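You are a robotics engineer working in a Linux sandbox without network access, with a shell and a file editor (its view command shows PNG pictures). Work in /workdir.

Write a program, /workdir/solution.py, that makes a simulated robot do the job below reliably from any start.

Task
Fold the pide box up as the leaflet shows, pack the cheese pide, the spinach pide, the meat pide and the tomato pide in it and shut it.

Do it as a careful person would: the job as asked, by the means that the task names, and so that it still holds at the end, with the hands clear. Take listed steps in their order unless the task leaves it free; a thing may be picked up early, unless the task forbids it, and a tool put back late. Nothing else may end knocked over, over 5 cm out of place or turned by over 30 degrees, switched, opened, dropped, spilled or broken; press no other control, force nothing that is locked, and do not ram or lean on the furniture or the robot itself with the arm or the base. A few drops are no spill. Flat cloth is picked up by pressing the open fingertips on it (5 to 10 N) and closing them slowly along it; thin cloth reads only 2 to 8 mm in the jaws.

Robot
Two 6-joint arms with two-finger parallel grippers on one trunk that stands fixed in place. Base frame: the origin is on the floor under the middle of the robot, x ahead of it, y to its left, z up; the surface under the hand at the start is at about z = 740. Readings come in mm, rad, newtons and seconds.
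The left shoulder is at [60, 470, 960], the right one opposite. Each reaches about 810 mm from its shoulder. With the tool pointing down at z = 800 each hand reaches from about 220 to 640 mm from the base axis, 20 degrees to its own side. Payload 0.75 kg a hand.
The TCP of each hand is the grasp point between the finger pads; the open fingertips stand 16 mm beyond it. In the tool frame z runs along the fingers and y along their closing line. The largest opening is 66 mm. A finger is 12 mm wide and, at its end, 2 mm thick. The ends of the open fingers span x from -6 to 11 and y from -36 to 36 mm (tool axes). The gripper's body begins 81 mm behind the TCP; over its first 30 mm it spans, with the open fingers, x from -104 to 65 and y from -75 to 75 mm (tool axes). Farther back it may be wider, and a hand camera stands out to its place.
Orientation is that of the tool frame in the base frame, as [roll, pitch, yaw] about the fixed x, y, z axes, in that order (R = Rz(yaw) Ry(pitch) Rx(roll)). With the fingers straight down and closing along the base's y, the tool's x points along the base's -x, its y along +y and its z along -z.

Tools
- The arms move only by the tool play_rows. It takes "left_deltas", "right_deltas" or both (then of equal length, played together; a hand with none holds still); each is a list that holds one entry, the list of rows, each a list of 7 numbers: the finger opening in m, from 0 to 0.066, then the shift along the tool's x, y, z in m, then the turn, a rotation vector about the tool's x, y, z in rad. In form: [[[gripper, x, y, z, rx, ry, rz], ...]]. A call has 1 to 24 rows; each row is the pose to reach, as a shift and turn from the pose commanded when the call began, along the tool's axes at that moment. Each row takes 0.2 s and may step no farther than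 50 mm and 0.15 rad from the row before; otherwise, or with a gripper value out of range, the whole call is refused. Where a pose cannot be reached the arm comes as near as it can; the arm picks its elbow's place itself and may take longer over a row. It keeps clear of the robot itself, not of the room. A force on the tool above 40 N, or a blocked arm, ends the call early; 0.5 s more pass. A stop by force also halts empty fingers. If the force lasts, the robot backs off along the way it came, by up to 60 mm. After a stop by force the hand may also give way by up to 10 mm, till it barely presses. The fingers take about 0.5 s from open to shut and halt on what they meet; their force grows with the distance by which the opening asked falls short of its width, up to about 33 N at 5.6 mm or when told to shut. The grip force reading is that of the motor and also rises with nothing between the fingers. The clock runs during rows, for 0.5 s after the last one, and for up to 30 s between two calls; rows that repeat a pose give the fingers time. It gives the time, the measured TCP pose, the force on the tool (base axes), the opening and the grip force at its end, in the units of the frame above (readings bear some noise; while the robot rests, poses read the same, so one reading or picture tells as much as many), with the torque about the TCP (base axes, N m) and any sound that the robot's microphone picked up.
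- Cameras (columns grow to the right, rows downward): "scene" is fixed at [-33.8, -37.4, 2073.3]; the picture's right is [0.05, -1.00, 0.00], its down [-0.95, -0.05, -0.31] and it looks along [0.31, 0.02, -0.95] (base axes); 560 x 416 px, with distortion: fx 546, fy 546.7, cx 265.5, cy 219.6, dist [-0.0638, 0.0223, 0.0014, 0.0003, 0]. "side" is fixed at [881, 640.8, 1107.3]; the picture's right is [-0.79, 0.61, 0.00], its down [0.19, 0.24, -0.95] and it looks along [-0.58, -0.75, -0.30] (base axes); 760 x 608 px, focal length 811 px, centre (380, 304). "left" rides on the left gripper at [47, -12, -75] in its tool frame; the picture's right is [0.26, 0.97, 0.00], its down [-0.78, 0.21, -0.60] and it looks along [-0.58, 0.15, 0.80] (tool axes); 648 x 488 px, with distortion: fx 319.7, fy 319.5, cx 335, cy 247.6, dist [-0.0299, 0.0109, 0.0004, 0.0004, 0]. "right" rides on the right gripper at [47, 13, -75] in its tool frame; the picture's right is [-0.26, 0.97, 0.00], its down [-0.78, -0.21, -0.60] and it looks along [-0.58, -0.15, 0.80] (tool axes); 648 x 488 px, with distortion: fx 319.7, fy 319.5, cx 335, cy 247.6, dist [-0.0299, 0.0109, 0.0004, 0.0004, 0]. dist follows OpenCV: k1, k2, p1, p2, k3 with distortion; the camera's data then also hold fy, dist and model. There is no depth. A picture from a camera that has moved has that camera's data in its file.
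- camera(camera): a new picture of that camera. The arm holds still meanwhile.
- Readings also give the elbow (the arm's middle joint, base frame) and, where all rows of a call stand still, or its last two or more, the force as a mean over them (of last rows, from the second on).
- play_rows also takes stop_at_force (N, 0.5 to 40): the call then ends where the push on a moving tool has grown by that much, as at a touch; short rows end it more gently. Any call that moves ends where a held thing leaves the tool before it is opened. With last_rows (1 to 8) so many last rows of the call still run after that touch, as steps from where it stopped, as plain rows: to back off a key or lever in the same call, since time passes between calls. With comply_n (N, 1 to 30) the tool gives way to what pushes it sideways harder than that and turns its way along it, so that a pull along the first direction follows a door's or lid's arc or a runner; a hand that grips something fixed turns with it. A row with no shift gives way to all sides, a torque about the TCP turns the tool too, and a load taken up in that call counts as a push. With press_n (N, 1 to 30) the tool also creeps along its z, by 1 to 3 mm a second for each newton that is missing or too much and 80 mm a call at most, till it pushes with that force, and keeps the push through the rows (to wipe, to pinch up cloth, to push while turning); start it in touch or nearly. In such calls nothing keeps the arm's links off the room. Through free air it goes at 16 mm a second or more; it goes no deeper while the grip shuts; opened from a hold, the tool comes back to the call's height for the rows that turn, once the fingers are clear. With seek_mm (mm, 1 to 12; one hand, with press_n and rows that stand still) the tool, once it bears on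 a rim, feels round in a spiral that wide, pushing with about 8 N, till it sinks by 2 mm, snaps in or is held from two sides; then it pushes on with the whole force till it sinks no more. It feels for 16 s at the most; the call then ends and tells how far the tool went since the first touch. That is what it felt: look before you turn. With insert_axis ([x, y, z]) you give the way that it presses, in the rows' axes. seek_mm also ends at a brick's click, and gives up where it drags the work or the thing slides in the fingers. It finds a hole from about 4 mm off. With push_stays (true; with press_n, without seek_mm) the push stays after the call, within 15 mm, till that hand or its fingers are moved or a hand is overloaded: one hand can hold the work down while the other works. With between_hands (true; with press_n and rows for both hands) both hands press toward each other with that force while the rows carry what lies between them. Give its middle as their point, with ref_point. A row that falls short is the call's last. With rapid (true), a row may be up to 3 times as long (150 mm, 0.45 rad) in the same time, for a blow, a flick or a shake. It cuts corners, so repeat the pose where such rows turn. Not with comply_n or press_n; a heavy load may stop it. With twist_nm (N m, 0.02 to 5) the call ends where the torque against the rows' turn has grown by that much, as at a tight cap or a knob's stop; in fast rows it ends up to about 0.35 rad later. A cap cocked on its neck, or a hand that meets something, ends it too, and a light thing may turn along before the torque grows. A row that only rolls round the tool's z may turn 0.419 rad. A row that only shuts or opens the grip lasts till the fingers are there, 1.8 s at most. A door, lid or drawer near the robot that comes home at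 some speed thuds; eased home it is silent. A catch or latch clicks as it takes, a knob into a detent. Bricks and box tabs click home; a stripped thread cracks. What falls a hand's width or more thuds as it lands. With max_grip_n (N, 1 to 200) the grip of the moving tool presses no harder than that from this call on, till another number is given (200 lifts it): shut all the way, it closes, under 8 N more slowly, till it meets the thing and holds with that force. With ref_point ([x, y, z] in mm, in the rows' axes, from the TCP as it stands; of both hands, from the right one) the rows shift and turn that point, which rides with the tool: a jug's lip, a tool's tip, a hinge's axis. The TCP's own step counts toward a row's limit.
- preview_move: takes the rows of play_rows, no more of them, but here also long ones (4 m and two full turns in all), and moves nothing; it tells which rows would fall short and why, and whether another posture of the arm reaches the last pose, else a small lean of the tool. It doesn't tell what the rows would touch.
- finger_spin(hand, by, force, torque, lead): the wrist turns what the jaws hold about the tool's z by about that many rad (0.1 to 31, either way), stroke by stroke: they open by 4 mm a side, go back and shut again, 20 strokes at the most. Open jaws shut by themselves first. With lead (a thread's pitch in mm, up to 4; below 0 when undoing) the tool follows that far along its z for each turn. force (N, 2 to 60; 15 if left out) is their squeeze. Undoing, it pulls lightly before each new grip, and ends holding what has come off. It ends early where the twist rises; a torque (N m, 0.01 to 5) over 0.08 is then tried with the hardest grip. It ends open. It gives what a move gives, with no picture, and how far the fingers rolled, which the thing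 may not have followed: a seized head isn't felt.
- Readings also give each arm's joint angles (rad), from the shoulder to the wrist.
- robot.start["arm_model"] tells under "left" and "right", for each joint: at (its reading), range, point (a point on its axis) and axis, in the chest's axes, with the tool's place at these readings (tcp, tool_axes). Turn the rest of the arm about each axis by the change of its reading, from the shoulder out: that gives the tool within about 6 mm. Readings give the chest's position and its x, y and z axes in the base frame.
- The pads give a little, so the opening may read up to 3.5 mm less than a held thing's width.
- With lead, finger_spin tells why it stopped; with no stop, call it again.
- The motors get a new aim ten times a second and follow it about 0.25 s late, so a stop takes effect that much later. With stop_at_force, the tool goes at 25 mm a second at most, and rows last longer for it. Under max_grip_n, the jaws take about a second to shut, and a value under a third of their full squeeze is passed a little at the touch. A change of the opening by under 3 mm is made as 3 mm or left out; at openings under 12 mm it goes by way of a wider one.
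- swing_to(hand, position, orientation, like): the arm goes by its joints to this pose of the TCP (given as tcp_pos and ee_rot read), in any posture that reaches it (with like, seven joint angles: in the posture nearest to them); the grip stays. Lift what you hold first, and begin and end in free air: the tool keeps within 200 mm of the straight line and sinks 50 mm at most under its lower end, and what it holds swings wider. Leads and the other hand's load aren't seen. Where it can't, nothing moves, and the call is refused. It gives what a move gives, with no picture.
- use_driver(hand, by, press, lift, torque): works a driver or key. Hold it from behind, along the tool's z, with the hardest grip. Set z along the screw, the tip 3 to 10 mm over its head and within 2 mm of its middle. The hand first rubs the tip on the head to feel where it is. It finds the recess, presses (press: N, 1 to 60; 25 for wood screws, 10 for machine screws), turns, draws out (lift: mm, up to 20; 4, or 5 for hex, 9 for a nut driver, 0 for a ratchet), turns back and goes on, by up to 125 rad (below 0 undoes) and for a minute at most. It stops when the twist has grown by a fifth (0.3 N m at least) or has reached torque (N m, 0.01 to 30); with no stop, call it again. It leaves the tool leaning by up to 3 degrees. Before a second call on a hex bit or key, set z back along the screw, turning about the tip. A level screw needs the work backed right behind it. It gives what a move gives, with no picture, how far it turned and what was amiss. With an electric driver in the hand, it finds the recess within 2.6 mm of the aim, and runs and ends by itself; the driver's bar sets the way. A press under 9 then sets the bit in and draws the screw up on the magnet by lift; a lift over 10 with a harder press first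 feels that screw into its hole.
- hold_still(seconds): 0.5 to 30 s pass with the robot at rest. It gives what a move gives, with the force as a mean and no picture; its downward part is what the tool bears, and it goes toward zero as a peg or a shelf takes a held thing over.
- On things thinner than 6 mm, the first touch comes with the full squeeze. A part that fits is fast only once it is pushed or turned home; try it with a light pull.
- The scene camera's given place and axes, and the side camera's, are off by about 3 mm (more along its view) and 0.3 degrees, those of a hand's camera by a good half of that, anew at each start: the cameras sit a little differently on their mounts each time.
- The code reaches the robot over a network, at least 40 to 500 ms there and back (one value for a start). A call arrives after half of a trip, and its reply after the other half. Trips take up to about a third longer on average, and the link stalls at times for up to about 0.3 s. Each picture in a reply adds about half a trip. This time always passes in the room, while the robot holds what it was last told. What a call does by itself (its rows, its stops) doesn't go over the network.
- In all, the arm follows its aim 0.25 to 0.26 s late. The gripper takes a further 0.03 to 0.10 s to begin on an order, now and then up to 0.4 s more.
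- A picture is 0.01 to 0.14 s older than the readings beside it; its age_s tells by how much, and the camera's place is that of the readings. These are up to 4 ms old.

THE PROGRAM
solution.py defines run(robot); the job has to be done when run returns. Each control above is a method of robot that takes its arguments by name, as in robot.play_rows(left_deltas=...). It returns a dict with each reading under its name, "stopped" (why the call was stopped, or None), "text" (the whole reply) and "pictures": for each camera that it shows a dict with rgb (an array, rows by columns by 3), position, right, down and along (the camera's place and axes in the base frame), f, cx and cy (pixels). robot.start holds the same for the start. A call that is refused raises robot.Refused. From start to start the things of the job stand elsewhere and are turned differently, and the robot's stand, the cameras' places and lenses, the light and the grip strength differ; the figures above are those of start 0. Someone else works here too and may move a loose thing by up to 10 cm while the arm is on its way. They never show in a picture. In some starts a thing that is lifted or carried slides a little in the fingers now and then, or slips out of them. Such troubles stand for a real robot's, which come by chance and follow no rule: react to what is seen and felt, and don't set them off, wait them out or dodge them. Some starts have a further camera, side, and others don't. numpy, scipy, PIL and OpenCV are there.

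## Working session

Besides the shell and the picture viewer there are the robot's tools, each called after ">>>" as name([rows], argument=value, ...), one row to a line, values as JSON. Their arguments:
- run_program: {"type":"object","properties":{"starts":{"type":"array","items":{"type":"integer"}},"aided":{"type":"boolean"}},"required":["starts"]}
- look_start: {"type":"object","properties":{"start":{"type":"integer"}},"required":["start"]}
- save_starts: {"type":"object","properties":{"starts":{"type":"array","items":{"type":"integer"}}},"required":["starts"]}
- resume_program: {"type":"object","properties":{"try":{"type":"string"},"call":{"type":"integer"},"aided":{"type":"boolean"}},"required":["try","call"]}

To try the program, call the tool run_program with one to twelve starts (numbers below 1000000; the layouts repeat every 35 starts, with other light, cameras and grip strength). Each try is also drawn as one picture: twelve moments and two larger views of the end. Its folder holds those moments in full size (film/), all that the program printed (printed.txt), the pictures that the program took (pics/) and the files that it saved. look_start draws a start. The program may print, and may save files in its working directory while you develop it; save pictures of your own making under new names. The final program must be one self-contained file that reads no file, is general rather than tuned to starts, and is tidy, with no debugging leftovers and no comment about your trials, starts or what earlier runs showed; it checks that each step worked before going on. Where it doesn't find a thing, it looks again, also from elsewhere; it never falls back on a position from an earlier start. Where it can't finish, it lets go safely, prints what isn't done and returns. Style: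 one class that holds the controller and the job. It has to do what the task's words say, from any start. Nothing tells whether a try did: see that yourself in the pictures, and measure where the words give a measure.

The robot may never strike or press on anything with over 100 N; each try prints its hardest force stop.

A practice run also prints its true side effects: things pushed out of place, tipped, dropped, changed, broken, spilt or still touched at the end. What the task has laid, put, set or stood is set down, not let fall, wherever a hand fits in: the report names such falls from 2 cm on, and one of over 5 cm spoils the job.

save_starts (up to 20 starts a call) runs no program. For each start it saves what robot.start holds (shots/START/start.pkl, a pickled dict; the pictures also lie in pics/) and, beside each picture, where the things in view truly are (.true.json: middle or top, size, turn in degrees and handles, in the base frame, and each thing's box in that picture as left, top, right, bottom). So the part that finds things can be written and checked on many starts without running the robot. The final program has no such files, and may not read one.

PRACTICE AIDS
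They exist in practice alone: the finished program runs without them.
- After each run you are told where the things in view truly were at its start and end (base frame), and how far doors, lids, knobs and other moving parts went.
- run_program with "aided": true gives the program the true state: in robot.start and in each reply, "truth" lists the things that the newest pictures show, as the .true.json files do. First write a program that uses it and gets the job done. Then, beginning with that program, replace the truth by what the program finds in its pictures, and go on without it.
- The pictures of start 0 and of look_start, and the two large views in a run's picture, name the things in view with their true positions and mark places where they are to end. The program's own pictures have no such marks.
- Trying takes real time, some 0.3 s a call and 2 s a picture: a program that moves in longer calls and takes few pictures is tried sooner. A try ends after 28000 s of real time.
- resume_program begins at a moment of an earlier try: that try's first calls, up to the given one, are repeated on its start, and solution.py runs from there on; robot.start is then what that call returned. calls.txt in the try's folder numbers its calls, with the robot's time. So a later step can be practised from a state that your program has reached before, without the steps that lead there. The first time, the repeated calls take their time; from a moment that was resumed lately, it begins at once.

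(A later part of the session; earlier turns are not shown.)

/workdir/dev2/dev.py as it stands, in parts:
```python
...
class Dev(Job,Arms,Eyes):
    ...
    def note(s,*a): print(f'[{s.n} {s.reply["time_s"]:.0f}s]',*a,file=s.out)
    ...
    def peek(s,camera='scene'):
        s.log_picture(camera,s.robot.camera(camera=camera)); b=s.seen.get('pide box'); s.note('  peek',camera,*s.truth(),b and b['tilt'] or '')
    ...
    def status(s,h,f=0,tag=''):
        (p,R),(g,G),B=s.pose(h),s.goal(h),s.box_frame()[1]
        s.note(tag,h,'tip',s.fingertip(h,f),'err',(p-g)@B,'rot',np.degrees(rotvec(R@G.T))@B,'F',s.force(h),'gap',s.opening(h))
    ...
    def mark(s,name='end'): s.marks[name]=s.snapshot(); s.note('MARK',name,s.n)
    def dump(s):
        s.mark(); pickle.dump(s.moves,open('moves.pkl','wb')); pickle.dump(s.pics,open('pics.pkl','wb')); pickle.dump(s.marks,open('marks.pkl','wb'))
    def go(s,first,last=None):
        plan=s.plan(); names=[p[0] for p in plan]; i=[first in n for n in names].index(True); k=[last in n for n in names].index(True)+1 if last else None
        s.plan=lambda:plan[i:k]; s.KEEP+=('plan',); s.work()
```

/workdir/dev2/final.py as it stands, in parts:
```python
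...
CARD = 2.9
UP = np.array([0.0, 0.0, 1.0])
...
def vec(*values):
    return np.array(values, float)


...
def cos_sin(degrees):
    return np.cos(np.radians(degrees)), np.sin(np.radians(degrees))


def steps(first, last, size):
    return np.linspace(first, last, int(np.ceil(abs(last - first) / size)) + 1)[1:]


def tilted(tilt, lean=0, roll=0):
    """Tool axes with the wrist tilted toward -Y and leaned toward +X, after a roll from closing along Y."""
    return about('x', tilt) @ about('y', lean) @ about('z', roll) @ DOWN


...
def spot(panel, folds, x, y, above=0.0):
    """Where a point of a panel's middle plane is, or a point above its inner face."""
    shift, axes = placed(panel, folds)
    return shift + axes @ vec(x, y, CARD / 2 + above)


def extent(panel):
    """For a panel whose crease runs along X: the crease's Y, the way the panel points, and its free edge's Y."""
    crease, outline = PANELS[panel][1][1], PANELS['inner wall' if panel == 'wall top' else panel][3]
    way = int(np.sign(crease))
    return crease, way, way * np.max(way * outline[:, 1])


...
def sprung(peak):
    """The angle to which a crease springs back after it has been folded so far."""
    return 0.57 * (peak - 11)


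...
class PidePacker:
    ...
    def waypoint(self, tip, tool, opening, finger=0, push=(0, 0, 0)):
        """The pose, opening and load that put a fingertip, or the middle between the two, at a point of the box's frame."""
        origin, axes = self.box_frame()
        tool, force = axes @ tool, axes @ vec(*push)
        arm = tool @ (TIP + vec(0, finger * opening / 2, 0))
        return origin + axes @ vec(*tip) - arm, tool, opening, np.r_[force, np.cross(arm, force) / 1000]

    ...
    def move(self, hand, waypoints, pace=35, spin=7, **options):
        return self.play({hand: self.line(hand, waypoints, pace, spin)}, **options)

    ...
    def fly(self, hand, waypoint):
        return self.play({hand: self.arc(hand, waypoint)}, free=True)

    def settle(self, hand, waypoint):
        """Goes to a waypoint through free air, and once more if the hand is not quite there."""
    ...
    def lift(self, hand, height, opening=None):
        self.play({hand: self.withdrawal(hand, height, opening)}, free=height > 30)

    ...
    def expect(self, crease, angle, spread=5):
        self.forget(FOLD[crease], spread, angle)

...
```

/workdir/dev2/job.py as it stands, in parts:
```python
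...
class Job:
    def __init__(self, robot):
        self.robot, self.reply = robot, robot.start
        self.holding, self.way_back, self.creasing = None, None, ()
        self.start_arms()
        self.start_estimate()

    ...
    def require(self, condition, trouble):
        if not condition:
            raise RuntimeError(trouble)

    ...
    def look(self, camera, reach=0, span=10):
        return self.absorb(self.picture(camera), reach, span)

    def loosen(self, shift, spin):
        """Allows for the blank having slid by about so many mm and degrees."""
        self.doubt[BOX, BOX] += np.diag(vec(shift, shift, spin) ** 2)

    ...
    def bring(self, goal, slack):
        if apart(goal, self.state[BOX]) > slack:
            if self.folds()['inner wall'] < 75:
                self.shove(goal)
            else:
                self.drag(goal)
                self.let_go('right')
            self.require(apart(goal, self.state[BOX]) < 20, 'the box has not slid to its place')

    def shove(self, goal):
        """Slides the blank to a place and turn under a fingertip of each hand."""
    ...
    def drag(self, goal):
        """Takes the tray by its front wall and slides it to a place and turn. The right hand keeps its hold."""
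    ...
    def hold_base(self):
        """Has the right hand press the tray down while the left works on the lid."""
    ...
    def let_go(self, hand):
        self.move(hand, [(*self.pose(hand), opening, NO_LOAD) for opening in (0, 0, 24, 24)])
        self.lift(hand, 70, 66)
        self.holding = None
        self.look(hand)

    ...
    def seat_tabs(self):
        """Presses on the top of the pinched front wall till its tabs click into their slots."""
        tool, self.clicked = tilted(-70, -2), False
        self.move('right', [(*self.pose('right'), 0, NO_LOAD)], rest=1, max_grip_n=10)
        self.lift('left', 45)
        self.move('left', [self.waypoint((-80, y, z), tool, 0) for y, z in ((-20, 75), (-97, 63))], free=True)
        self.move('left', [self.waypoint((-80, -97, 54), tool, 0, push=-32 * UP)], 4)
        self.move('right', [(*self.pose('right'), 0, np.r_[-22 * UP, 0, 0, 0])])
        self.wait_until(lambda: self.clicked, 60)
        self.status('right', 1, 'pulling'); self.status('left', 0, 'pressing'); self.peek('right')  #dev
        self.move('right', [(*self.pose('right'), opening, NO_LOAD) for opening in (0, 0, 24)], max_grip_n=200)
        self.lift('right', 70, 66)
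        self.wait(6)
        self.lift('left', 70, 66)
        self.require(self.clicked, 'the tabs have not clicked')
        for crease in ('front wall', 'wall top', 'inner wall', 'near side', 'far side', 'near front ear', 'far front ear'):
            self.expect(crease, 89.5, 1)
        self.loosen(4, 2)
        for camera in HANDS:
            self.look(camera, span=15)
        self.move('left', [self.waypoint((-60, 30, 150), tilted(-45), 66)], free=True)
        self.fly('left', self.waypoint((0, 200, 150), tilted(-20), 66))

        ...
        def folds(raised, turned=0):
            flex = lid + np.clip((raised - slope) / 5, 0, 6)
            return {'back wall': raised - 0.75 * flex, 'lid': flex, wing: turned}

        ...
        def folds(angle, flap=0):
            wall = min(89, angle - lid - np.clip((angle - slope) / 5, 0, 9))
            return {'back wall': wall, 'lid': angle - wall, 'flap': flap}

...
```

```bash
cd /workdir/dev2 && cat arms.py dev.py whole.py; cat t36.py o.sh
```

```text
from geo import *


class Arms:
    def start_arms(self):
        self.command = {hand: self.read_pose(hand) for hand in HANDS}
        self.aim = {hand: self.joints(hand) for hand in HANDS}
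        self.asked = {hand: self.opening(hand) for hand in HANDS}
        self.load, self.trend, self.rubbing = ({hand: np.zeros(6) for hand in HANDS} for _ in range(3))
        self.clicked = False
        self.trim = {hand: np.zeros(12) for hand in HANDS}
        self.trim_doubt = {hand: np.diag((vec(6, 6, 6, 10, 10, 5, 1, 5, 4, 2, 2, 1, 1, 3, 2, 1, 1, 1) / 1000) ** 2)
                           for hand in HANDS}

    def read_pose(self, hand):
        return vec(*self.reply[hand + '_tcp_pos']), Rotation.from_euler('xyz', self.reply[hand + '_ee_rot']).as_matrix()

    def joints(self, hand):
        q = np.array(self.reply[hand + '_joint angles'])[[0, 1, 3, 4, 5, 6]] * JOINT_SIGN[hand]
        return (q + nudged(hand, q, *self.read_pose(hand))) / 2

    def opening(self, hand):
        return self.reply[hand + '_finger_gap']

    def pose(self, hand):
        return forward(hand, self.joints(hand) + self.error(hand))

    def goal(self, hand):
        return forward(hand, self.aim[hand] + self.error(hand))

    def force(self, hand):
        """The force on the fingers in the box's frame, with the joints' friction taken out."""
        slope = jacobian(hand, self.joints(hand))
        torques = slope.T @ np.r_[self.reply[hand + '_wrist_force'], self.reply[hand + '_torque']] + FRICTION * self.rubbing[hand]
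        weight = 1 / (0.4 * FRICTION + 0.1)
        return np.linalg.lstsq(slope[:3].T * weight[:, None], torques * weight, rcond=None)[0] @ self.box_frame()[1]

    def fingertip(self, hand, finger=0):
        """Where a fingertip, or the middle between the two, is in the box's frame."""
        (position, tool), (origin, axes) = self.pose(hand), self.box_frame()
        return (position + tool @ (TIP + vec(0, finger * self.opening(hand) / 2, 0)) - origin) @ axes

    def waypoint(self, tip, tool, opening, finger=0, push=(0, 0, 0)):
        """The pose, opening and load that put a fingertip, or the middle between the two, at a point of the box's frame."""
        origin, axes = self.box_frame()
        tool, force = axes @ tool, axes @ vec(*push)
        arm = tool @ (TIP + vec(0, finger * opening / 2, 0))
        return origin + axes @ vec(*tip) - arm, tool, opening, np.r_[force, np.cross(arm, force) / 1000]

    def line(self, hand, waypoints, pace=35, spin=7):
        """A path of straight pieces, with at most pace mm and spin degrees to a row."""
        path, last = [], (*self.goal(hand), self.asked[hand], self.load[hand])
        for waypoint in waypoints:
            shift, swing = waypoint[0] - last[0], rotvec(last[1].T @ waypoint[1])
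            size = max(np.linalg.norm(shift) / pace, np.degrees(np.linalg.norm(swing)) / spin,
                       np.linalg.norm(waypoint[3] - last[3]) / 6, 0.5)
            for t in steps(0, 1, 1 / size):
                q = inverse(hand, last[0] + t * shift, last[1] @ turn(t * swing)) - self.error(hand)
                path.append((q, last[2] + t * (waypoint[2] - last[2]), last[3] + t * (waypoint[3] - last[3])))
            last = waypoint
        return path

    def arc(self, hand, waypoint):
        """A path through free air that is straight in the joints."""
        first, last = self.aim[hand], inverse(hand, *waypoint[:2]) - self.error(hand)
        size = max(np.linalg.norm(waypoint[0] - self.goal(hand)[0]) / 40, np.abs(last - first).max() / 0.125, 0.5)
        return [(first + t * (last - first), waypoint[2], NO_LOAD) for t in steps(0, 1, 1 / size)]

    def commands(self, hand, path):
        """The poses to command for a path, allowing for sag, friction and load, and kept to what the arm can do."""
        poses, self.trend[hand] = [], np.zeros(6)
        for q, opening, load in path:
            give = jacobian(hand, q).T @ load / STIFFNESS
            step = np.clip((q - self.aim[hand]) / 0.0015, -1, 1)
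            if step.any() or not self.trend[hand].any():
                self.trend[hand] = step + (1 - np.abs(step)) * np.clip(give / 0.008, -1, 1)
            self.aim[hand], self.asked[hand], self.load[hand] = q, opening, load
            sag, band = slack(hand, q)
            wanted = q + give - sag - self.trim[hand][:6] + (band + self.trim[hand][6:]) * self.trend[hand]
            self.check(hand, wanted, opening)  #dev
            allowed = np.clip(inverse(hand, *off_stand(*forward(hand, wanted), opening), STRAIGHTEST), -JOINT_LIMITS, JOINT_LIMITS)
            poses.append((*forward(hand, allowed), opening))
        self.aim[hand] = self.aim[hand] + allowed - wanted
        if np.abs(allowed - wanted).max() > 0.004: self.note('   kept within limits', hand, (allowed - wanted) * 1000)  #dev
        return poses

    def play(self, paths, free=False, rest=0, carrying=False, **options):
        """Plays the hands' paths together; free ones touch nothing. False if what was being carried is lost.

        The robot also stops when card passes out from between the jaws; the paths then go on."""
        length = max(map(len, paths.values())) + rest
        poses = {hand: self.commands(hand, path + path[-1:] * (length - len(path))) for hand, path in paths.items()}
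        before = {hand: self.joints(hand) for hand in paths}
        rows, restarts = [{hand: poses[hand][i] for hand in paths} for i in range(length)], 0
        while rows:
            rows = self.within_limits(rows)
            count = -(-len(rows) // -(-len(rows) // 24))
            stopped = self.send(rows[:count], options)
            if stopped and 'left the tool' in stopped and not carrying and restarts < 5:
                count, restarts = int(re.search(r'\d+|$', stopped)[0] or count) - 1, restarts + 1
            elif stopped:
                for hand in paths:
                    self.aim[hand], self.load[hand] = self.joints(hand), NO_LOAD
                self.require(carrying and 'left the tool' in stopped, stopped)
                return False
            rows = rows[count:]
        for hand in paths:
            moved = np.abs(self.joints(hand) - before[hand])
            kept = self.rubbing[hand] * (self.rubbing[hand] * self.trend[hand] > 0)
            self.rubbing[hand] = np.where(moved > 0.002, self.trend[hand], kept)
            self.log_move(hand, moved, free)  #dev
            if 'out of reach' in self.reply['text']:
                self.aim[hand] = self.joints(hand)
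            elif free:
                self.learn(hand, moved)
        return True

    def within_limits(self, targets):
        """Rows that lead through these poses in steps that the robot accepts."""
        rows, last = [], self.command
        for target in targets:
            moves = {hand: (pose[0] - last[hand][0], rotvec(last[hand][1].T @ pose[1])) for hand, pose in target.items()}
            size = max(max(np.linalg.norm(shift) / 49, np.linalg.norm(swing) / 0.147, 0.5) for shift, swing in moves.values())
            rows += [{hand: (last[hand][0] + t * shift, last[hand][1] @ turn(t * swing), target[hand][2])
                      for hand, (shift, swing) in moves.items()} for t in steps(0, 1, 1 / size)]
            last = target
        return rows

    def send(self, rows, options):
        """One call of play_rows. Gives the reason if it ended early."""
        deltas = {}
        for hand in rows[0]:
            position, tool = self.command[hand]
            deltas[hand + '_deltas'] = [[[float(np.clip(row[hand][2], 0, 66)) / 1000, *(row[hand][0] - position) @ tool / 1000,
                                          *rotvec(tool.T @ row[hand][1])] for row in rows]]
            self.command[hand] = rows[-1][hand][:2]
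            spread = np.eye(18)
            spread[:3, 3:6] = np.cross(np.eye(3), self.command[hand][0] - position).T / 1000
            self.trim_doubt[hand] = spread @ self.trim_doubt[hand] @ spread.T
        self.hear(self.robot.play_rows(**deltas, **options))
        stopped = self.reply['stopped']
        if stopped or 'out of reach' in self.reply['text']:
            self.note('   RESET', stopped or [l for l in self.reply['text'].split('\n') if 'out of reach' in l])  #dev
            for hand in HANDS if stopped else rows[0]:
                self.command[hand] = self.read_pose(hand)
                self.trim_doubt[hand][:6, :6] += LOST_COMMAND / 25
            for hand in set(HANDS) - set(rows[0]):
                if stopped and self.load[hand].any():
                    self.play({hand: [(self.aim[hand], self.asked[hand], self.load[hand])]})
        return stopped

    def hear(self, reply):
        self.reply = reply
        self.clicked = self.clicked or 'click' in reply['text']
        self.log_call()  #dev

    def learn(self, hand, moved):
        """Corrects the record of the commanded pose, and the sag and friction, from where a free move ended."""
        q, doubt = self.joints(hand), self.trim_doubt[hand]
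        miss = q - self.aim[hand]
        doubt[6:12, 6:12] += np.diag(vec(0.5, 2, 2, 0.5, 1, 0.5) / 1000) ** 2 * min(1, moved[:3].max() / 0.3)
        slope = np.c_[np.linalg.pinv(jacobian(hand, q), 0.01), np.eye(6), -np.diag(self.trend[hand])]
        sliding = (moved > 0.004) & (np.abs(self.trend[hand]) > 0.99)
        noise = np.diag(np.where(sliding, vec(1.5, 1.5, 2, 3, 2.5, 3), vec(4, 15, 10, 5, 6, 5)) / 1000) ** 2
        idle = vec(0, 0, 0, 1, 0, -np.cos(q[4])) * 0.004 / (np.sin(q[4]) ** 2 + 0.02)
        noise += np.outer(idle, idle)
        if miss @ np.linalg.solve(slope @ doubt @ slope.T + noise, miss) > 30:
            doubt[:6, :6] += LOST_COMMAND
            self.note('   lost command', hand, miss * 1000)  #dev
        gain = doubt @ slope.T @ np.linalg.inv(slope @ doubt @ slope.T + noise)
        change, (position, tool) = gain @ miss, self.command[hand]
        self.trim_doubt[hand] = doubt - gain @ slope @ doubt
        self.command[hand] = position + change[:3] * 1000, turn(change[3:6]) @ tool
        self.trim[hand] = self.trim[hand] + change[6:]

    def move(self, hand, waypoints, pace=35, spin=7, **options):
        return self.play({hand: self.line(hand, waypoints, pace, spin)}, **options)

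    def wait(self, seconds):
        self.hear(self.robot.hold_still(seconds=seconds))

    def wait_until(self, condition, seconds):
        for _ in range(seconds // 3):
            if not condition():
                self.wait(3)

    def fly(self, hand, waypoint):
        return self.play({hand: self.arc(hand, waypoint)}, free=True)

    def settle(self, hand, waypoint):
        """Goes to a waypoint through free air, and once more if the hand is not quite there."""
        self.move(hand, [waypoint], 15, free=True)
        for _ in range(2):
            self.note('      settle', hand, self.pose(hand)[0] - waypoint[0])  #dev
            if np.linalg.norm(self.pose(hand)[0] - waypoint[0]) < 1.3:
                break
            self.aim[hand] = self.joints(hand)
            self.move(hand, [waypoint], free=True)

    def withdrawal(self, hand, height, opening=None):
        """A path that takes the load off a hand and then raises it."""
        position, tool = self.goal(hand)
        if self.load[hand].any():
            position = self.pose(hand)[0]
        rises = [(rise, self.asked[hand]) for rise in (0, min(12, height), min(24, height))]
        return self.line(hand, [(position + rise * UP, tool, opening, NO_LOAD)
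                                for rise, opening in rises + [(height, self.asked[hand] if opening is None else opening)]])

    def lift(self, hand, height, opening=None):
        self.play({hand: self.withdrawal(hand, height, opening)}, free=height > 30)
"""Development harness: logging, marks, dry runs."""
import glob, pickle, copy, time, os, traceback
from geo import *
from arms import Arms
from eyes import Eyes
from job import Job
np.set_printoptions(precision=1,suppress=True,linewidth=220)
TRUE={n:'pide box '+n.replace('near','left').replace('far','right').replace('wing','lid wing').replace('flap','lid flap') for n in CREASES}
SHORT={n:''.join(w[0] for w in n.split()) for n in CREASES}|{'front wall':'FW','wall top':'WT','inner wall':'IW','back wall':'BW','lid':'LID','flap':'FLAP'}
def true_box(seen):
    folds={n:seen[t]['now'] for n,t in TRUE.items() if t in seen}
    P=[(spot(n,folds,*(PANELS[n][3].min(0)+PANELS[n][3].max(0))/2)[:2],seen[t]['centre'][:2]) for n,t in TRUE.items() if t in seen and (PANELS[n][0]=='base' or PANELS[n][0] in folds) and 'wing' not in n and 'inner' not in n]
    if 'pide box' in seen: P.append(((0,0),seen['pide box']['centre'][:2]))
    if len(P)<4: return (vec(*seen['pide box']['centre'][:2],seen['pide box']['yaw']) if 'pide box' in seen else None),folds
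    A,B=(np.array(x,float) for x in zip(*P)); H=(A-A.mean(0)).T@(B-B.mean(0)); y=np.degrees(np.arctan2(H[0,1]-H[1,0],H[0,0]+H[1,1]))
    return vec(*(B.mean(0)-about('z',y)[:2,:2]@A.mean(0)),y),folds
class Dev(Job,Arms,Eyes):
    KEEP=('robot','out','marks','pics','debug','moves','way_back')
    def __init__(s,robot,resume=None):
        s.out=open('out.txt','w',buffering=1); s.marks={}; s.pics=[]; s.moves=[]; s.n=0; s.seen={}; s.flags={}; s.robot=robot
        if resume:
            found=[m for f in glob.glob(f'/workdir/runs/{resume[0]}*/marks.pkl') for k,m in pickle.load(open(f,'rb')).items() if k.startswith(resume[1])]
            s.__dict__.update(min(found,key=lambda m:sum(np.abs(vec(*m['reply'][h+'_tcp_pos'])-robot.start[h+'_tcp_pos']).sum() for h in HANDS)+abs(m['reply']['time_s']-robot.start['time_s'])/100))
            s.way_back=None; s.__dict__.setdefault('holding',None); s.__dict__.setdefault('creasing',())
        else: Job.__init__(s,robot)
    def note(s,*a): print(f'[{s.n} {s.reply["time_s"]:.0f}s]',*a,file=s.out)
    def log_call(s):
        s.n+=1; r=s.reply
        extra=[l for l in r['text'].split('\n') if not l.split(':')[0] in r and 'allow a turn' not in l and 'stops so far' not in l]
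        extra+=[f'{k}: {v}' for k,v in r.items() if 'sound' in k or 'heard' in k or 'click' in str(v)[:80]]
        if extra or r['stopped']: s.note('   !!',r['stopped'],extra)
    def log_picture(s,camera,reply):
        s.n+=1; s.seen={t['name']:t for t in (reply.get('truth') or [])}
        s.pics.append(dict(camera=camera,n=s.n,picture={k:v for k,v in reply['pictures'][camera].items() if k!='rgb'},seen=s.seen,vars=s.snapshot()))
    def log_move(s,h,moved,free):
        s.moves.append(dict(n=s.n,hand=h,aim=s.aim[h].copy(),q=s.joints(h),trend=s.trend[h].copy(),trim=s.trim[h].copy(),moved=moved,free=free,load=s.load[h].copy(),cmd=inverse(h,*s.command[h]),wrench=np.r_[s.reply[h+'_wrist_force'],s.reply[h+'_torque']]))
    SKIP=()
    def brief(s,f): return ' '.join(f'{SHORT[n]}{a:.0f}' for n,a in f.items() if abs(a)>1.5 and SHORT[n] not in s.SKIP)
    def truth(s):
        box,folds=true_box(s.seen); return box,s.brief(folds)
    def log_fit(s,p,state,doubt,found,missed,good):
        box,folds=s.truth(); c=p['camera']; d=''
        if c in HANDS:
            def rel(st): P,R=forward(c,p['joints']+s.error(c,st)); o,B=s.box_frame(st); return B.T@(P+R@TIP-o)
            d=f'tip {rel(state)} moved {rel(state)-rel(s.state)}'
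        s.note('  see',c,'ok' if good else 'BAD',f'{found.sum()}/{missed.sum()}',d,'box',state[BOX],'' if box is None else f'err {state[BOX]-box}',s.brief(s.folds(state)),'| true',folds)
        px,f,m,_=s.debug; im=p['rgb'].copy()
        for u,ff,mm in zip(px,f,m): cv2.circle(im,tuple(np.rint(u).astype(int)),2,(0,0,255) if ff else (255,0,0) if mm else (255,255,0),-1)
        cv2.imwrite(f'fit_{s.n:03d}_{c}.jpg',im[:,:,::-1])
    def peek(s,camera='scene'):
        s.log_picture(camera,s.robot.camera(camera=camera)); b=s.seen.get('pide box'); s.note('  peek',camera,*s.truth(),b and b['tilt'] or '')
    def probe(s,camera):
        keep=copy.deepcopy((s.state,s.doubt,s.seen_from)); s.loosen(3,1); s.look(camera); s.state,s.doubt,s.seen_from=keep
    def log_pide(s,p,kind,likeness,place,floor):
        t=s.seen.get(kind+' pide'); e=''
        if t: e=place-vec(*t['centre'][:2],t['yaw']-90); e[2]=(e[2]+90)%180-90
        s.note('  pide',kind,p['camera'],f'{likeness:.2f} floor {floor:.0f}',place,'in box',s.in_tray(place),'err',e,t and (t['foot_top_z'],t['tilt']))
    def pides(s,camera='scene'):
        s.log_picture(camera,s.robot.camera(camera=camera)); b,_=true_box(s.seen)
        for k in FILLINGS:
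            t=s.seen.get(k+' pide')
            if t and b is not None and abs(t['centre'][0]-b[0])<130: s.note('   true',k,(vec(*t['centre'])-(*b[:2],TABLE))@about('z',b[2]),'yaw',round((t['yaw']-b[2])%180-90),'tilt',t['tilt'],'box',b)
    def status(s,h,f=0,tag=''):
        (p,R),(g,G),B=s.pose(h),s.goal(h),s.box_frame()[1]
        s.note(tag,h,'tip',s.fingertip(h,f),'err',(p-g)@B,'rot',np.degrees(rotvec(R@G.T))@B,'F',s.force(h),'gap',s.opening(h))
    def check(s,h,q,g):
        a=s.aim[h]; bad=[]
        if min(q[2],a[2])<.72: bad.append(f'reach {q[2]:.2f}')
        if abs(a[3])>2.8 or abs(a[5])>2.9 or not .25<a[4]<2.1 or a[1]>1.2: bad.append(f'joints {np.round(a,2).tolist()}')
        P,R=s.goal(h)
        G=np.array([[x*(1-t)+X*t,y*(g/2+2+20*t),16-62*t] for t in np.linspace(0,1,8) for x,X in ((-1,-27),(10,21)) for y in (-1,1)]+[[x,y,z] for x in (-104,-55) for y in (-22,22) for z in (-98,-135)]+[[x,y,z] for x in (45,65) for y in (-24,24) for z in (-76,-95)]+[[x,y,z] for x in (-30,14) for y in (-max(52,42+g/2),max(52,42+g/2)) for z in (-70,-105)]+[[5,y*(g/2+40),-45] for y in (-1,1)])@R.T+P
        d=np.hypot(np.clip(G[:,0]-178,0,None),np.clip(G[:,2]-838,0,None)).min()
        if d<10: bad.append(f'stand {d:.0f}')
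        if G[32:,2].min()<752: bad.append(f'table {G[32:,2].min()-740:.0f}')
        def balls(k):
            P,R=s.goal(k); return [(P+R@c,r) for c,r in gripper_balls(s.asked[k])]+[(P-R[:,2]*z,r) for z,r in ((115,38),(150,45),(200,52))]
        d=min(np.linalg.norm(c-C)-r-R for c,r in balls('left') for C,R in balls('right'))
        if d<15: bad.append(f'hands {d:.0f}')
        for b in bad:
            k=(s.n,h,b.split()[0])
            if k not in s.flags: s.flags[k]=b; s.note('   CHECK',h,b,'line',[f.lineno for f in traceback.extract_stack() if f.filename.endswith('job.py')])
    def snapshot(s): return copy.deepcopy({k:v for k,v in s.__dict__.items() if k not in s.KEEP and k!='reply'}|{'reply':{k:v for k,v in s.reply.items() if k!='pictures'}})
    def mark(s,name='end'): s.marks[name]=s.snapshot(); s.note('MARK',name,s.n)
    def dump(s):
        s.mark(); pickle.dump(s.moves,open('moves.pkl','wb')); pickle.dump(s.pics,open('pics.pkl','wb')); pickle.dump(s.marks,open('marks.pkl','wb'))
    def go(s,first,last=None):
        plan=s.plan(); names=[p[0] for p in plan]; i=[first in n for n in names].index(True); k=[last in n for n in names].index(True)+1 if last else None
        s.plan=lambda:plan[i:k]; s.KEEP+=('plan',); s.work()
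import sys; sys.path.insert(0,'/workdir/dev2')
from dev import *
def run(robot):
    a=Dev(robot)
    try: a.work()
    finally: a.dump()
import glob,re,sys
rows=[]
for d in sorted(glob.glob('/workdir/runs/08[0-4]_*')+glob.glob('/workdir/runs/07[5-9]_*')):
    try: L=open(d+'/out.txt').read().split('\n')
    except Exception: continue
    L=[re.sub(r'\s+',' ',l).replace('[ ','[') for l in L]
    for i,l in enumerate(L):
        if '] heel '+sys.argv[1] in l:
            def f(l): 
                m=re.search(r'tip \[(.*?)\] err \[(.*?)\] rot \[(.*?)\] F \[(.*?)\] gap (.*)',l); return [[float(x) for x in g.split()] for g in m.groups()]
            try:
                n=next(x for x in L[i:i+8] if '] nipped' in x); p=next(x for x in L[i:i+12] if '] peak' in x)
            except StopIteration: continue
            h,n,p=f(l),f(n),f(p)
            pre=[x for x in L[max(0,i-8):i] if ' see ' in x][-1]
            e=re.search(r'err \[(.*?)\]',pre); fl=re.search(r'FLAP(-?\d+).*\|',pre)
            print(d[-11:].replace('_start',' '),'OK  ' if p[4][0]>float(sys.argv[2]) else 'FAIL','heel y%.1f z%.1f rotx%.1f Fz%.0f Fy%.0f'%(h[0][1],h[0][2],h[2][0],h[3][2],h[3][1]),'| nip y%.1f z%.1f gap%.1f'%(n[0][1],n[0][2],n[4][0]),'| peak y%.1f z%.1f gap%.1f'%(p[0][1],p[0][2],p[4][0]),'boxerr',e and e[1],'flap',fl and fl[1])
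#!/bin/bash
# o.sh START [pattern] [width]: the last run's log
d=$(ls -d /workdir/runs/*_start$1 | tail -1); echo $d; grep -E "${2:-.}" $d/out.txt | sed "s/  */ /g; s/\[ /[/g; s/'//g; s/; the commanded pose is now the measured one//; s/np.int64//g" | sed -E 's/FW(89|90) WT[0-9]+ IW[0-9]+ //g; s/ (ns|fs|nfe|ffe)(89|90|91)//g' | cut -c1-${3:-190}
```

```bash
cd /workdir/dev2 && python t36.py left 39 | cut -c1-200; d=$(ls -d /workdir/runs/086*_start98 | tail -1); echo $d; ls $d; head -5 $d/calls.txt; wc -l $d/calls.txt; cat $d/printed.txt
```

```text
077 11 FAIL heel y292.2 z2.9 rotx-0.1 Fz24 Fy-1 | nip y293.1 z2.8 gap43.5 | peak y298.0 z4.5 gap36.6 boxerr 3.6 -2.1 -0.3 flap None
077 12 FAIL heel y292.6 z1.6 rotx0.3 Fz15 Fy-0 | nip y293.1 z1.5 gap43.3 | peak y292.7 z2.6 gap34.8 boxerr 3.9 1.5 0.7 flap None
077 12 FAIL heel y294.0 z2.1 rotx0.2 Fz21 Fy-0 | nip y295.5 z1.7 gap40.8 | peak y294.8 z2.3 gap35.6 boxerr 5.3 1.4 0.7 flap -2
077 12 FAIL heel y292.4 z1.5 rotx0.4 Fz18 Fy1 | nip y292.9 z1.6 gap43.4 | peak y297.3 z2.3 gap37.0 boxerr 5.2 1.2 0.6 flap None
077 13 FAIL heel y291.2 z1.4 rotx-0.4 Fz17 Fy-2 | nip y292.0 z1.1 gap44.3 | peak y292.5 z2.3 gap35.3 boxerr -5.1 0.6 0.4 flap None
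077 13 FAIL heel y293.0 z1.5 rotx-0.0 Fz22 Fy-1 | nip y296.0 z0.9 gap39.9 | peak y295.5 z1.9 gap35.1 boxerr -3.1 0.6 0.4 flap 3
077 13 FAIL heel y290.7 z1.4 rotx-0.0 Fz13 Fy-1 | nip y291.2 z1.1 gap44.8 | peak y297.1 z2.3 gap36.6 boxerr -3.1 0.1 0.4 flap 3
077 14 FAIL heel y292.6 z1.3 rotx0.0 Fz15 Fy-1 | nip y292.5 z1.3 gap43.9 | peak y297.4 z1.8 gap37.1 boxerr 3.2 1.8 1.  flap None
077 15 FAIL heel y292.8 z1.8 rotx-0.1 Fz16 Fy-2 | nip y293.2 z1.7 gap43.4 | peak y297.7 z3.7 gap36.5 boxerr -1.6 2.9 0.7 flap None
/077 9 FAIL heel y292.6 z1.9 rotx-0.0 Fz18 Fy-3 | nip y293.8 z1.8 gap42.8 | peak y298.5 z3.2 gap36.7 boxerr 0.2 1.6 0.2 flap None
/077 9 FAIL heel y292.9 z2.3 rotx0.1 Fz11 Fy-5 | nip y297.5 z1.7 gap39.6 | peak y299.1 z3.1 gap35.6 boxerr 2.5 0.8 0.2 flap -17
082 23 FAIL heel y292.1 z1.7 rotx-0.2 Fz17 Fy-1 | nip y293.7 z1.9 gap42.8 | peak y297.9 z3.1 gap36.7 boxerr 4. 0.7 0.4 flap None
082 27 FAIL heel y291.8 z2.3 rotx-0.3 Fz22 Fy-0 | nip y293.1 z2.2 gap43.2 | peak y293.6 z3.2 gap35.2 boxerr -3.9 -0.9 0.1 flap None
082 27 FAIL heel y293.2 z2.2 rotx0.0 Fz15 Fy-2 | nip y296.7 z1.7 gap39.8 | peak y297.4 z2.8 gap37.0 boxerr -3.2 -1.9 -0.  flap None
082 28 FAIL heel y294.3 z1.3 rotx0.3 Fz21 Fy1 | nip y294.6 z1.3 gap42.1 | peak y298.0 z2.7 gap36.9 boxerr -0.8 3. 0.9 flap None
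082 31 FAIL heel y292.4 z2.3 rotx0.1 Fz17 Fy-2 | nip y292.7 z2.5 gap44.0 | peak y298.2 z3.9 gap36.5 boxerr 0.3 2.9 0.2 flap None
082 33 FAIL heel y292.7 z1.8 rotx-0.1 Fz15 Fy-1 | nip y293.0 z1.7 gap43.4 | peak y298.7 z3.2 gap36.9 boxerr -4. 0. -0. flap None
082 39 FAIL heel y290.9 z3.0 rotx-0.4 Fz18 Fy-3 | nip y292.5 z2.8 gap43.4 | peak y297.5 z4.9 gap37.1 boxerr -6.1 2.5 0.3 flap None
082 45 FAIL heel y290.8 z1.9 rotx-0.2 Fz18 Fy-5 | nip y293.0 z2.1 gap42.9 | peak y297.0 z3.3 gap36.9 boxerr -9.2 5.8 0.9 flap None
082 51 FAIL heel y292.8 z3.3 rotx0.2 Fz21 Fy-2 | nip y292.7 z3.5 gap43.6 | peak y297.6 z4.8 gap36.5 boxerr 0.2 -2.9 -0.9 flap None
082 52 FAIL heel y291.5 z2.1 rotx-0.2 Fz23 Fy-3 | nip y292.0 z2.0 gap44.8 | peak y298.3 z4.3 gap36.4 boxerr -0.8 7.9 1.2 flap None
082 61 FAIL heel y292.8 z2.1 rotx-0.1 Fz15 Fy-2 | nip y292.9 z1.9 gap43.5 | peak y297.9 z3.3 gap36.6 boxerr 1.2 -0.4 0.3 flap None
082 64 FAIL heel y292.8 z1.8 rotx0.2 Fz16 Fy-3 | nip y293.8 z1.8 gap42.2 | peak y297.9 z3.4 gap36.2 boxerr 3. 2.9 0.2 flap None
084 18 FAIL heel y292.8 z1.0 rotx0.1 Fz16 Fy-2 | nip y293.4 z1.0 gap43.2 | peak y294.4 z2.0 gap35.4 boxerr -1.9 -1.5 0.1 flap None
084 18 FAIL heel y294.6 z1.4 rotx0.1 Fz24 Fy-0 | nip y295.4 z1.5 gap41.0 | peak y294.9 z1.8 gap35.6 boxerr 0.1 -2.1 0.2 flap -2
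084 18 FAIL heel y290.7 z1.2 rotx0.1 Fz12 Fy-4 | nip y291.4 z1.2 gap45.1 | peak y291.4 z1.9 gap36.2 boxerr -0.2 -2.1 0.3 flap -2
084 18 FAIL heel y296.1 z1.0 rotx0.0 Fz17 Fy-2 | nip y296.5 z1.1 gap40.2 | peak y295.8 z1.7 gap35.9 boxerr 0.4 -2.1 0.3 flap None
084 18 FAIL heel y292.9 z1.1 rotx0.1 Fz19 Fy-2 | nip y293.2 z1.0 gap42.9 | peak y294.2 z1.9 gap35.4 boxerr -0.4 -1.6 0.1 flap None
084 18 FAIL heel y293.5 z1.4 rotx0.2 Fz17 Fy-1 | nip y295.0 z1.0 gap41.3 | peak y296.9 z1.8 gap37.3 boxerr 0.5 -2.2 0.2 flap None
084 19 FAIL heel y292.9 z2.5 rotx-0.0 Fz22 Fy-1 | nip y293.0 z2.4 gap43.4 | peak y297.0 z3.8 gap37.0 boxerr -7.9 0.2 -1.  flap None
084 20 FAIL heel y291.7 z2.4 rotx-0.3 Fz25 Fy-0 | nip y292.8 z2.4 gap43.7 | peak y297.7 z4.3 gap36.7 boxerr -0.6 3.2 0.9 flap None
084 22 FAIL heel y293.5 z1.3 rotx0.1 Fz24 Fy-3 | nip y293.4 z1.1 gap43.3 | peak y295.2 z2.5 gap35.3 boxerr -6.3 2.8 0.7 flap None
084 22 FAIL heel y293.7 z1.1 rotx0.3 Fz20 Fy-1 | nip y294.8 z1.0 gap41.4 | peak y295.2 z1.6 gap36.1 boxerr -5.2 2.3 0.7 flap -3
084 22 FAIL heel y290.3 z1.3 rotx0.2 Fz14 Fy-3 | nip y291.4 z0.9 gap44.8 | peak y296.7 z2.0 gap36.9 boxerr -4.8 2. 0.7 flap None
084 23 FAIL heel y291.9 z1.4 rotx-0.0 Fz15 Fy-2 | nip y292.7 z1.5 gap44.2 | peak y298.5 z2.8 gap36.7 boxerr 3.6 0.5 0.3 flap None
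084 33 FAIL heel y292.2 z1.7 rotx-0.1 Fz23 Fy-0 | nip y294.2 z1.4 gap42.8 | peak y298.7 z3.2 gap36.6 boxerr -3.4 -0.1 -0.1 flap None
084 35 FAIL heel y290.7 z3.4 rotx-0.3 Fz19 Fy0 | nip y292.2 z3.0 gap44.5 | peak y298.0 z5.2 gap36.7 boxerr -6.2 0.6 -0.5 flap None
084 36 FAIL heel y292.8 z2.5 rotx-0.2 Fz21 Fy-1 | nip y293.6 z2.6 gap42.8 | peak y296.9 z4.3 gap36.9 boxerr -0.3 2.2 0.3 flap None
084 37 FAIL heel y292.7 z3.0 rotx-0.2 Fz20 Fy0 | nip y295.4 z2.8 gap41.6 | peak y297.9 z4.4 gap36.7 boxerr -5.5 -2.2 0.7 flap None
084 38 FAIL heel y292.0 z2.4 rotx-0.1 Fz20 Fy-2 | nip y292.1 z2.7 gap43.6 | peak y295.9 z3.9 gap37.0 boxerr -10. 0.7 -0.2 flap None
084 39 FAIL heel y291.6 z2.7 rotx-0.2 Fz18 Fy-2 | nip y292.5 z2.5 gap43.4 | peak y297.2 z4.4 gap36.9 boxerr -4.9 3.4 0.3 flap None
084 52 FAIL heel y291.9 z1.9 rotx-0.0 Fz20 Fy-2 | nip y291.9 z1.8 gap44.8 | peak y298.4 z3.9 gap36.4 boxerr -0.5 7.5 1.2 flap None
/workdir/runs/086_start98
calls.txt
film
film.png
pics
printed.txt
solution.py
1 0.2 s camera
2 6.5 s play_rows
3 6.9 s camera
4 7.3 s camera
5 10.3 s play_rows
434 /workdir/runs/086_start98/calls.txt
Could not raise the lid: the flap stays flat
Could not raise the lid: the flap stays flat
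Could not raise the lid: the flap stays flat
Could not raise the lid: the flap stays flat
Not done: raise the lid; fold the far wing; fold the near wing; fold the flap; pack the cheese pide; pack the spinach pide; pack the meat pide; pack the tomato pide; shut the lid
```

```bash
cd /workdir/dev2 && cat $(ls -d /workdir/runs/086*_start104 | tail -1)/printed.txt | cut -c1-400
python - <<'E'
import re
s=open('job.py').read()
s=s.replace("""        self.holding, self.way_back, self.creasing = None, None, ()
""","""        self.holding, self.way_back, self.creasing, self.locked = None, None, (), False
""")
s=s.replace("""            if self.folds()['inner wall'] < 75:
                self.shove(goal)
            else:
                self.drag(goal)
                self.let_go('right')
""","""            if self.locked:
                self.drag(goal)
                self.let_go('right')
            else:
                self.shove(goal)
""")
s=s.replace("""        self.require(self.clicked, 'the tabs have not clicked')
""","""        self.require(self.clicked, 'the tabs have not clicked')
        self.locked = True
""")
s=s.replace("""        self.lift('left', 45)
        self.move('left', [self.waypoint((-80, y, z), tool, 0) for y, z in ((-20, 75), (-97, 63))], free=True)
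""","""        self.lift('left', 45)
        self.status('right', 1, 'alone'); self.peek()  #dev
        self.move('left', [self.waypoint((-80, y, z), tool, 0) for y, z in ((-20, 75), (-97, 63))], free=True)
        self.status('left', 0, 'over wall'); self.peek()  #dev
""")
open('job.py','w').write(s)
E
cat > exp.py <<'E'
import sys; sys.path.insert(0,'/workdir/dev2')
from dev import *
class Exp(Dev):
    def nip2(self, hand, panel, x, lean, peak, low, shift, reach, squeeze, press, close=-7, watch=(4,8,16,28)):
        crease, way, edge = extent(panel)
        heel, rest = vec(x, crease - way * min(63 - abs(edge - crease), reach), CARD), sprung(peak)
        def spanning(angle, spare, height=0):
            chord = spot(panel, {panel: angle}, x, edge, low - CARD / 2) - heel
            tool = tilted(way * np.degrees(np.arctan2(chord[2], way * chord[1])), lean)
            span = min(66, np.linalg.norm(chord) + max(spare, 0))
            tip = heel + vec(0, way * shift, 5 * abs(cos_sin(lean)[1]) + height)
            position, tool, _, load = self.waypoint(tip, tool, span, -way, -press * UP * (height == 0))
            return position, tool, span + min(spare, 0), load
        self.note('NIP', low, shift, reach, squeeze, press, close)
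        self.fly(hand, spanning(0, 30, 70))
        self.look(hand)
        self.move(hand, [spanning(0, 3, 25)], 20, free=True)
        self.look(hand)
        self.settle(hand, spanning(0, 3, 7))
        self.move(hand, [spanning(0, 3, 0.5), spanning(0, 3)], 4)
        self.status(hand, -way, 'heel')
        self.move(hand, [spanning(0, 0), spanning(0, close)], rest=2, max_grip_n=squeeze)
        self.status(hand, -way, f'nipped {self.reply[hand+"_grasp_force"]}')
        last=0
        for a in (*watch,peak):
            self.move(hand, [spanning(angle, close) for angle in steps(last, a, 4)]); last=a
            self.status(hand, -way, f'at {a} {self.reply[hand+"_grasp_force"]}'); self.peek(hand)
        self.move(hand, [spanning(angle, close) for angle in steps(peak, rest + 3, 5)] + [spanning(rest, spare) for spare in (-1, 4)], max_grip_n=200)
        self.lift(hand, 35, 66)
        self.loosen(4, 2)
        self.move(hand, [self.waypoint((x, edge + 10 * way, 45), tilted(-35 * way, lean), 66, way)], free=True)
        self.expect(panel, sprung(peak) / 2, 12)
        ok=any(self.look(hand, span=span) for span in (32, 22)) and self.folds()[panel] >= 11
        self.note('RESULT', ok, self.folds()[panel]); return ok
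    def ready(s):
        s.fly('left', s.waypoint((0, 300, 130), tilted(-15), 66)); s.hold_base(); s.mark('ready')
    def trial(s, variants):
        for v in variants:
            if s.nip2('left','flap',0,0,50,*v): break
E
cat > ../solution.py <<'E'
import sys; sys.path.insert(0,'/workdir/dev2')
from exp import *
def run(robot):
    a=Exp(robot)
    try:
        a.go('find','near back ear'); a.ready()
        a.trial([(0.6,0,5,14,20),(0.6,0,15,14,20),(0.6,0,5,20,28),(0.6,0,15,20,28),(1.5,0,15,14,20),(-0.7,0,15,14,20)])
    finally: a.dump()
E
sed -n 300,305p job.py
```

```text
Could not fold and lock the front wall: stopped in row 6 (left hand): the force on the tool passed its limit at 40 N (the readings are from after the stop); the commanded pose is now the measured one
Could not fold and lock the front wall: the front wall is not in the jaws
Could not fold and lock the front wall: the box has been moved
Could not fold and lock the front wall: the front wall is not in the jaws
Not done: fold and lock the front wall; fold the far back ear; fold the near back ear; raise the lid; fold the far wing; fold the near wing; fold the flap; pack the cheese pide; pack the spinach pide; pack the meat pide; pack the tomato pide; shut the lid
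        self.status(hand, -way, 'nipped')  #dev
        self.move(hand, [spanning(angle, -7) for angle in steps(0, peak, 4)])
        self.status(hand, -way, 'peak'); self.peek(hand)  #dev
        self.move(hand, [spanning(angle, -7) for angle in steps(peak, rest + 3, 5)] + [spanning(rest, spare) for spare in (-1, 4)],
                  max_grip_n=200)
        self.lift(hand, 35, 66)
```

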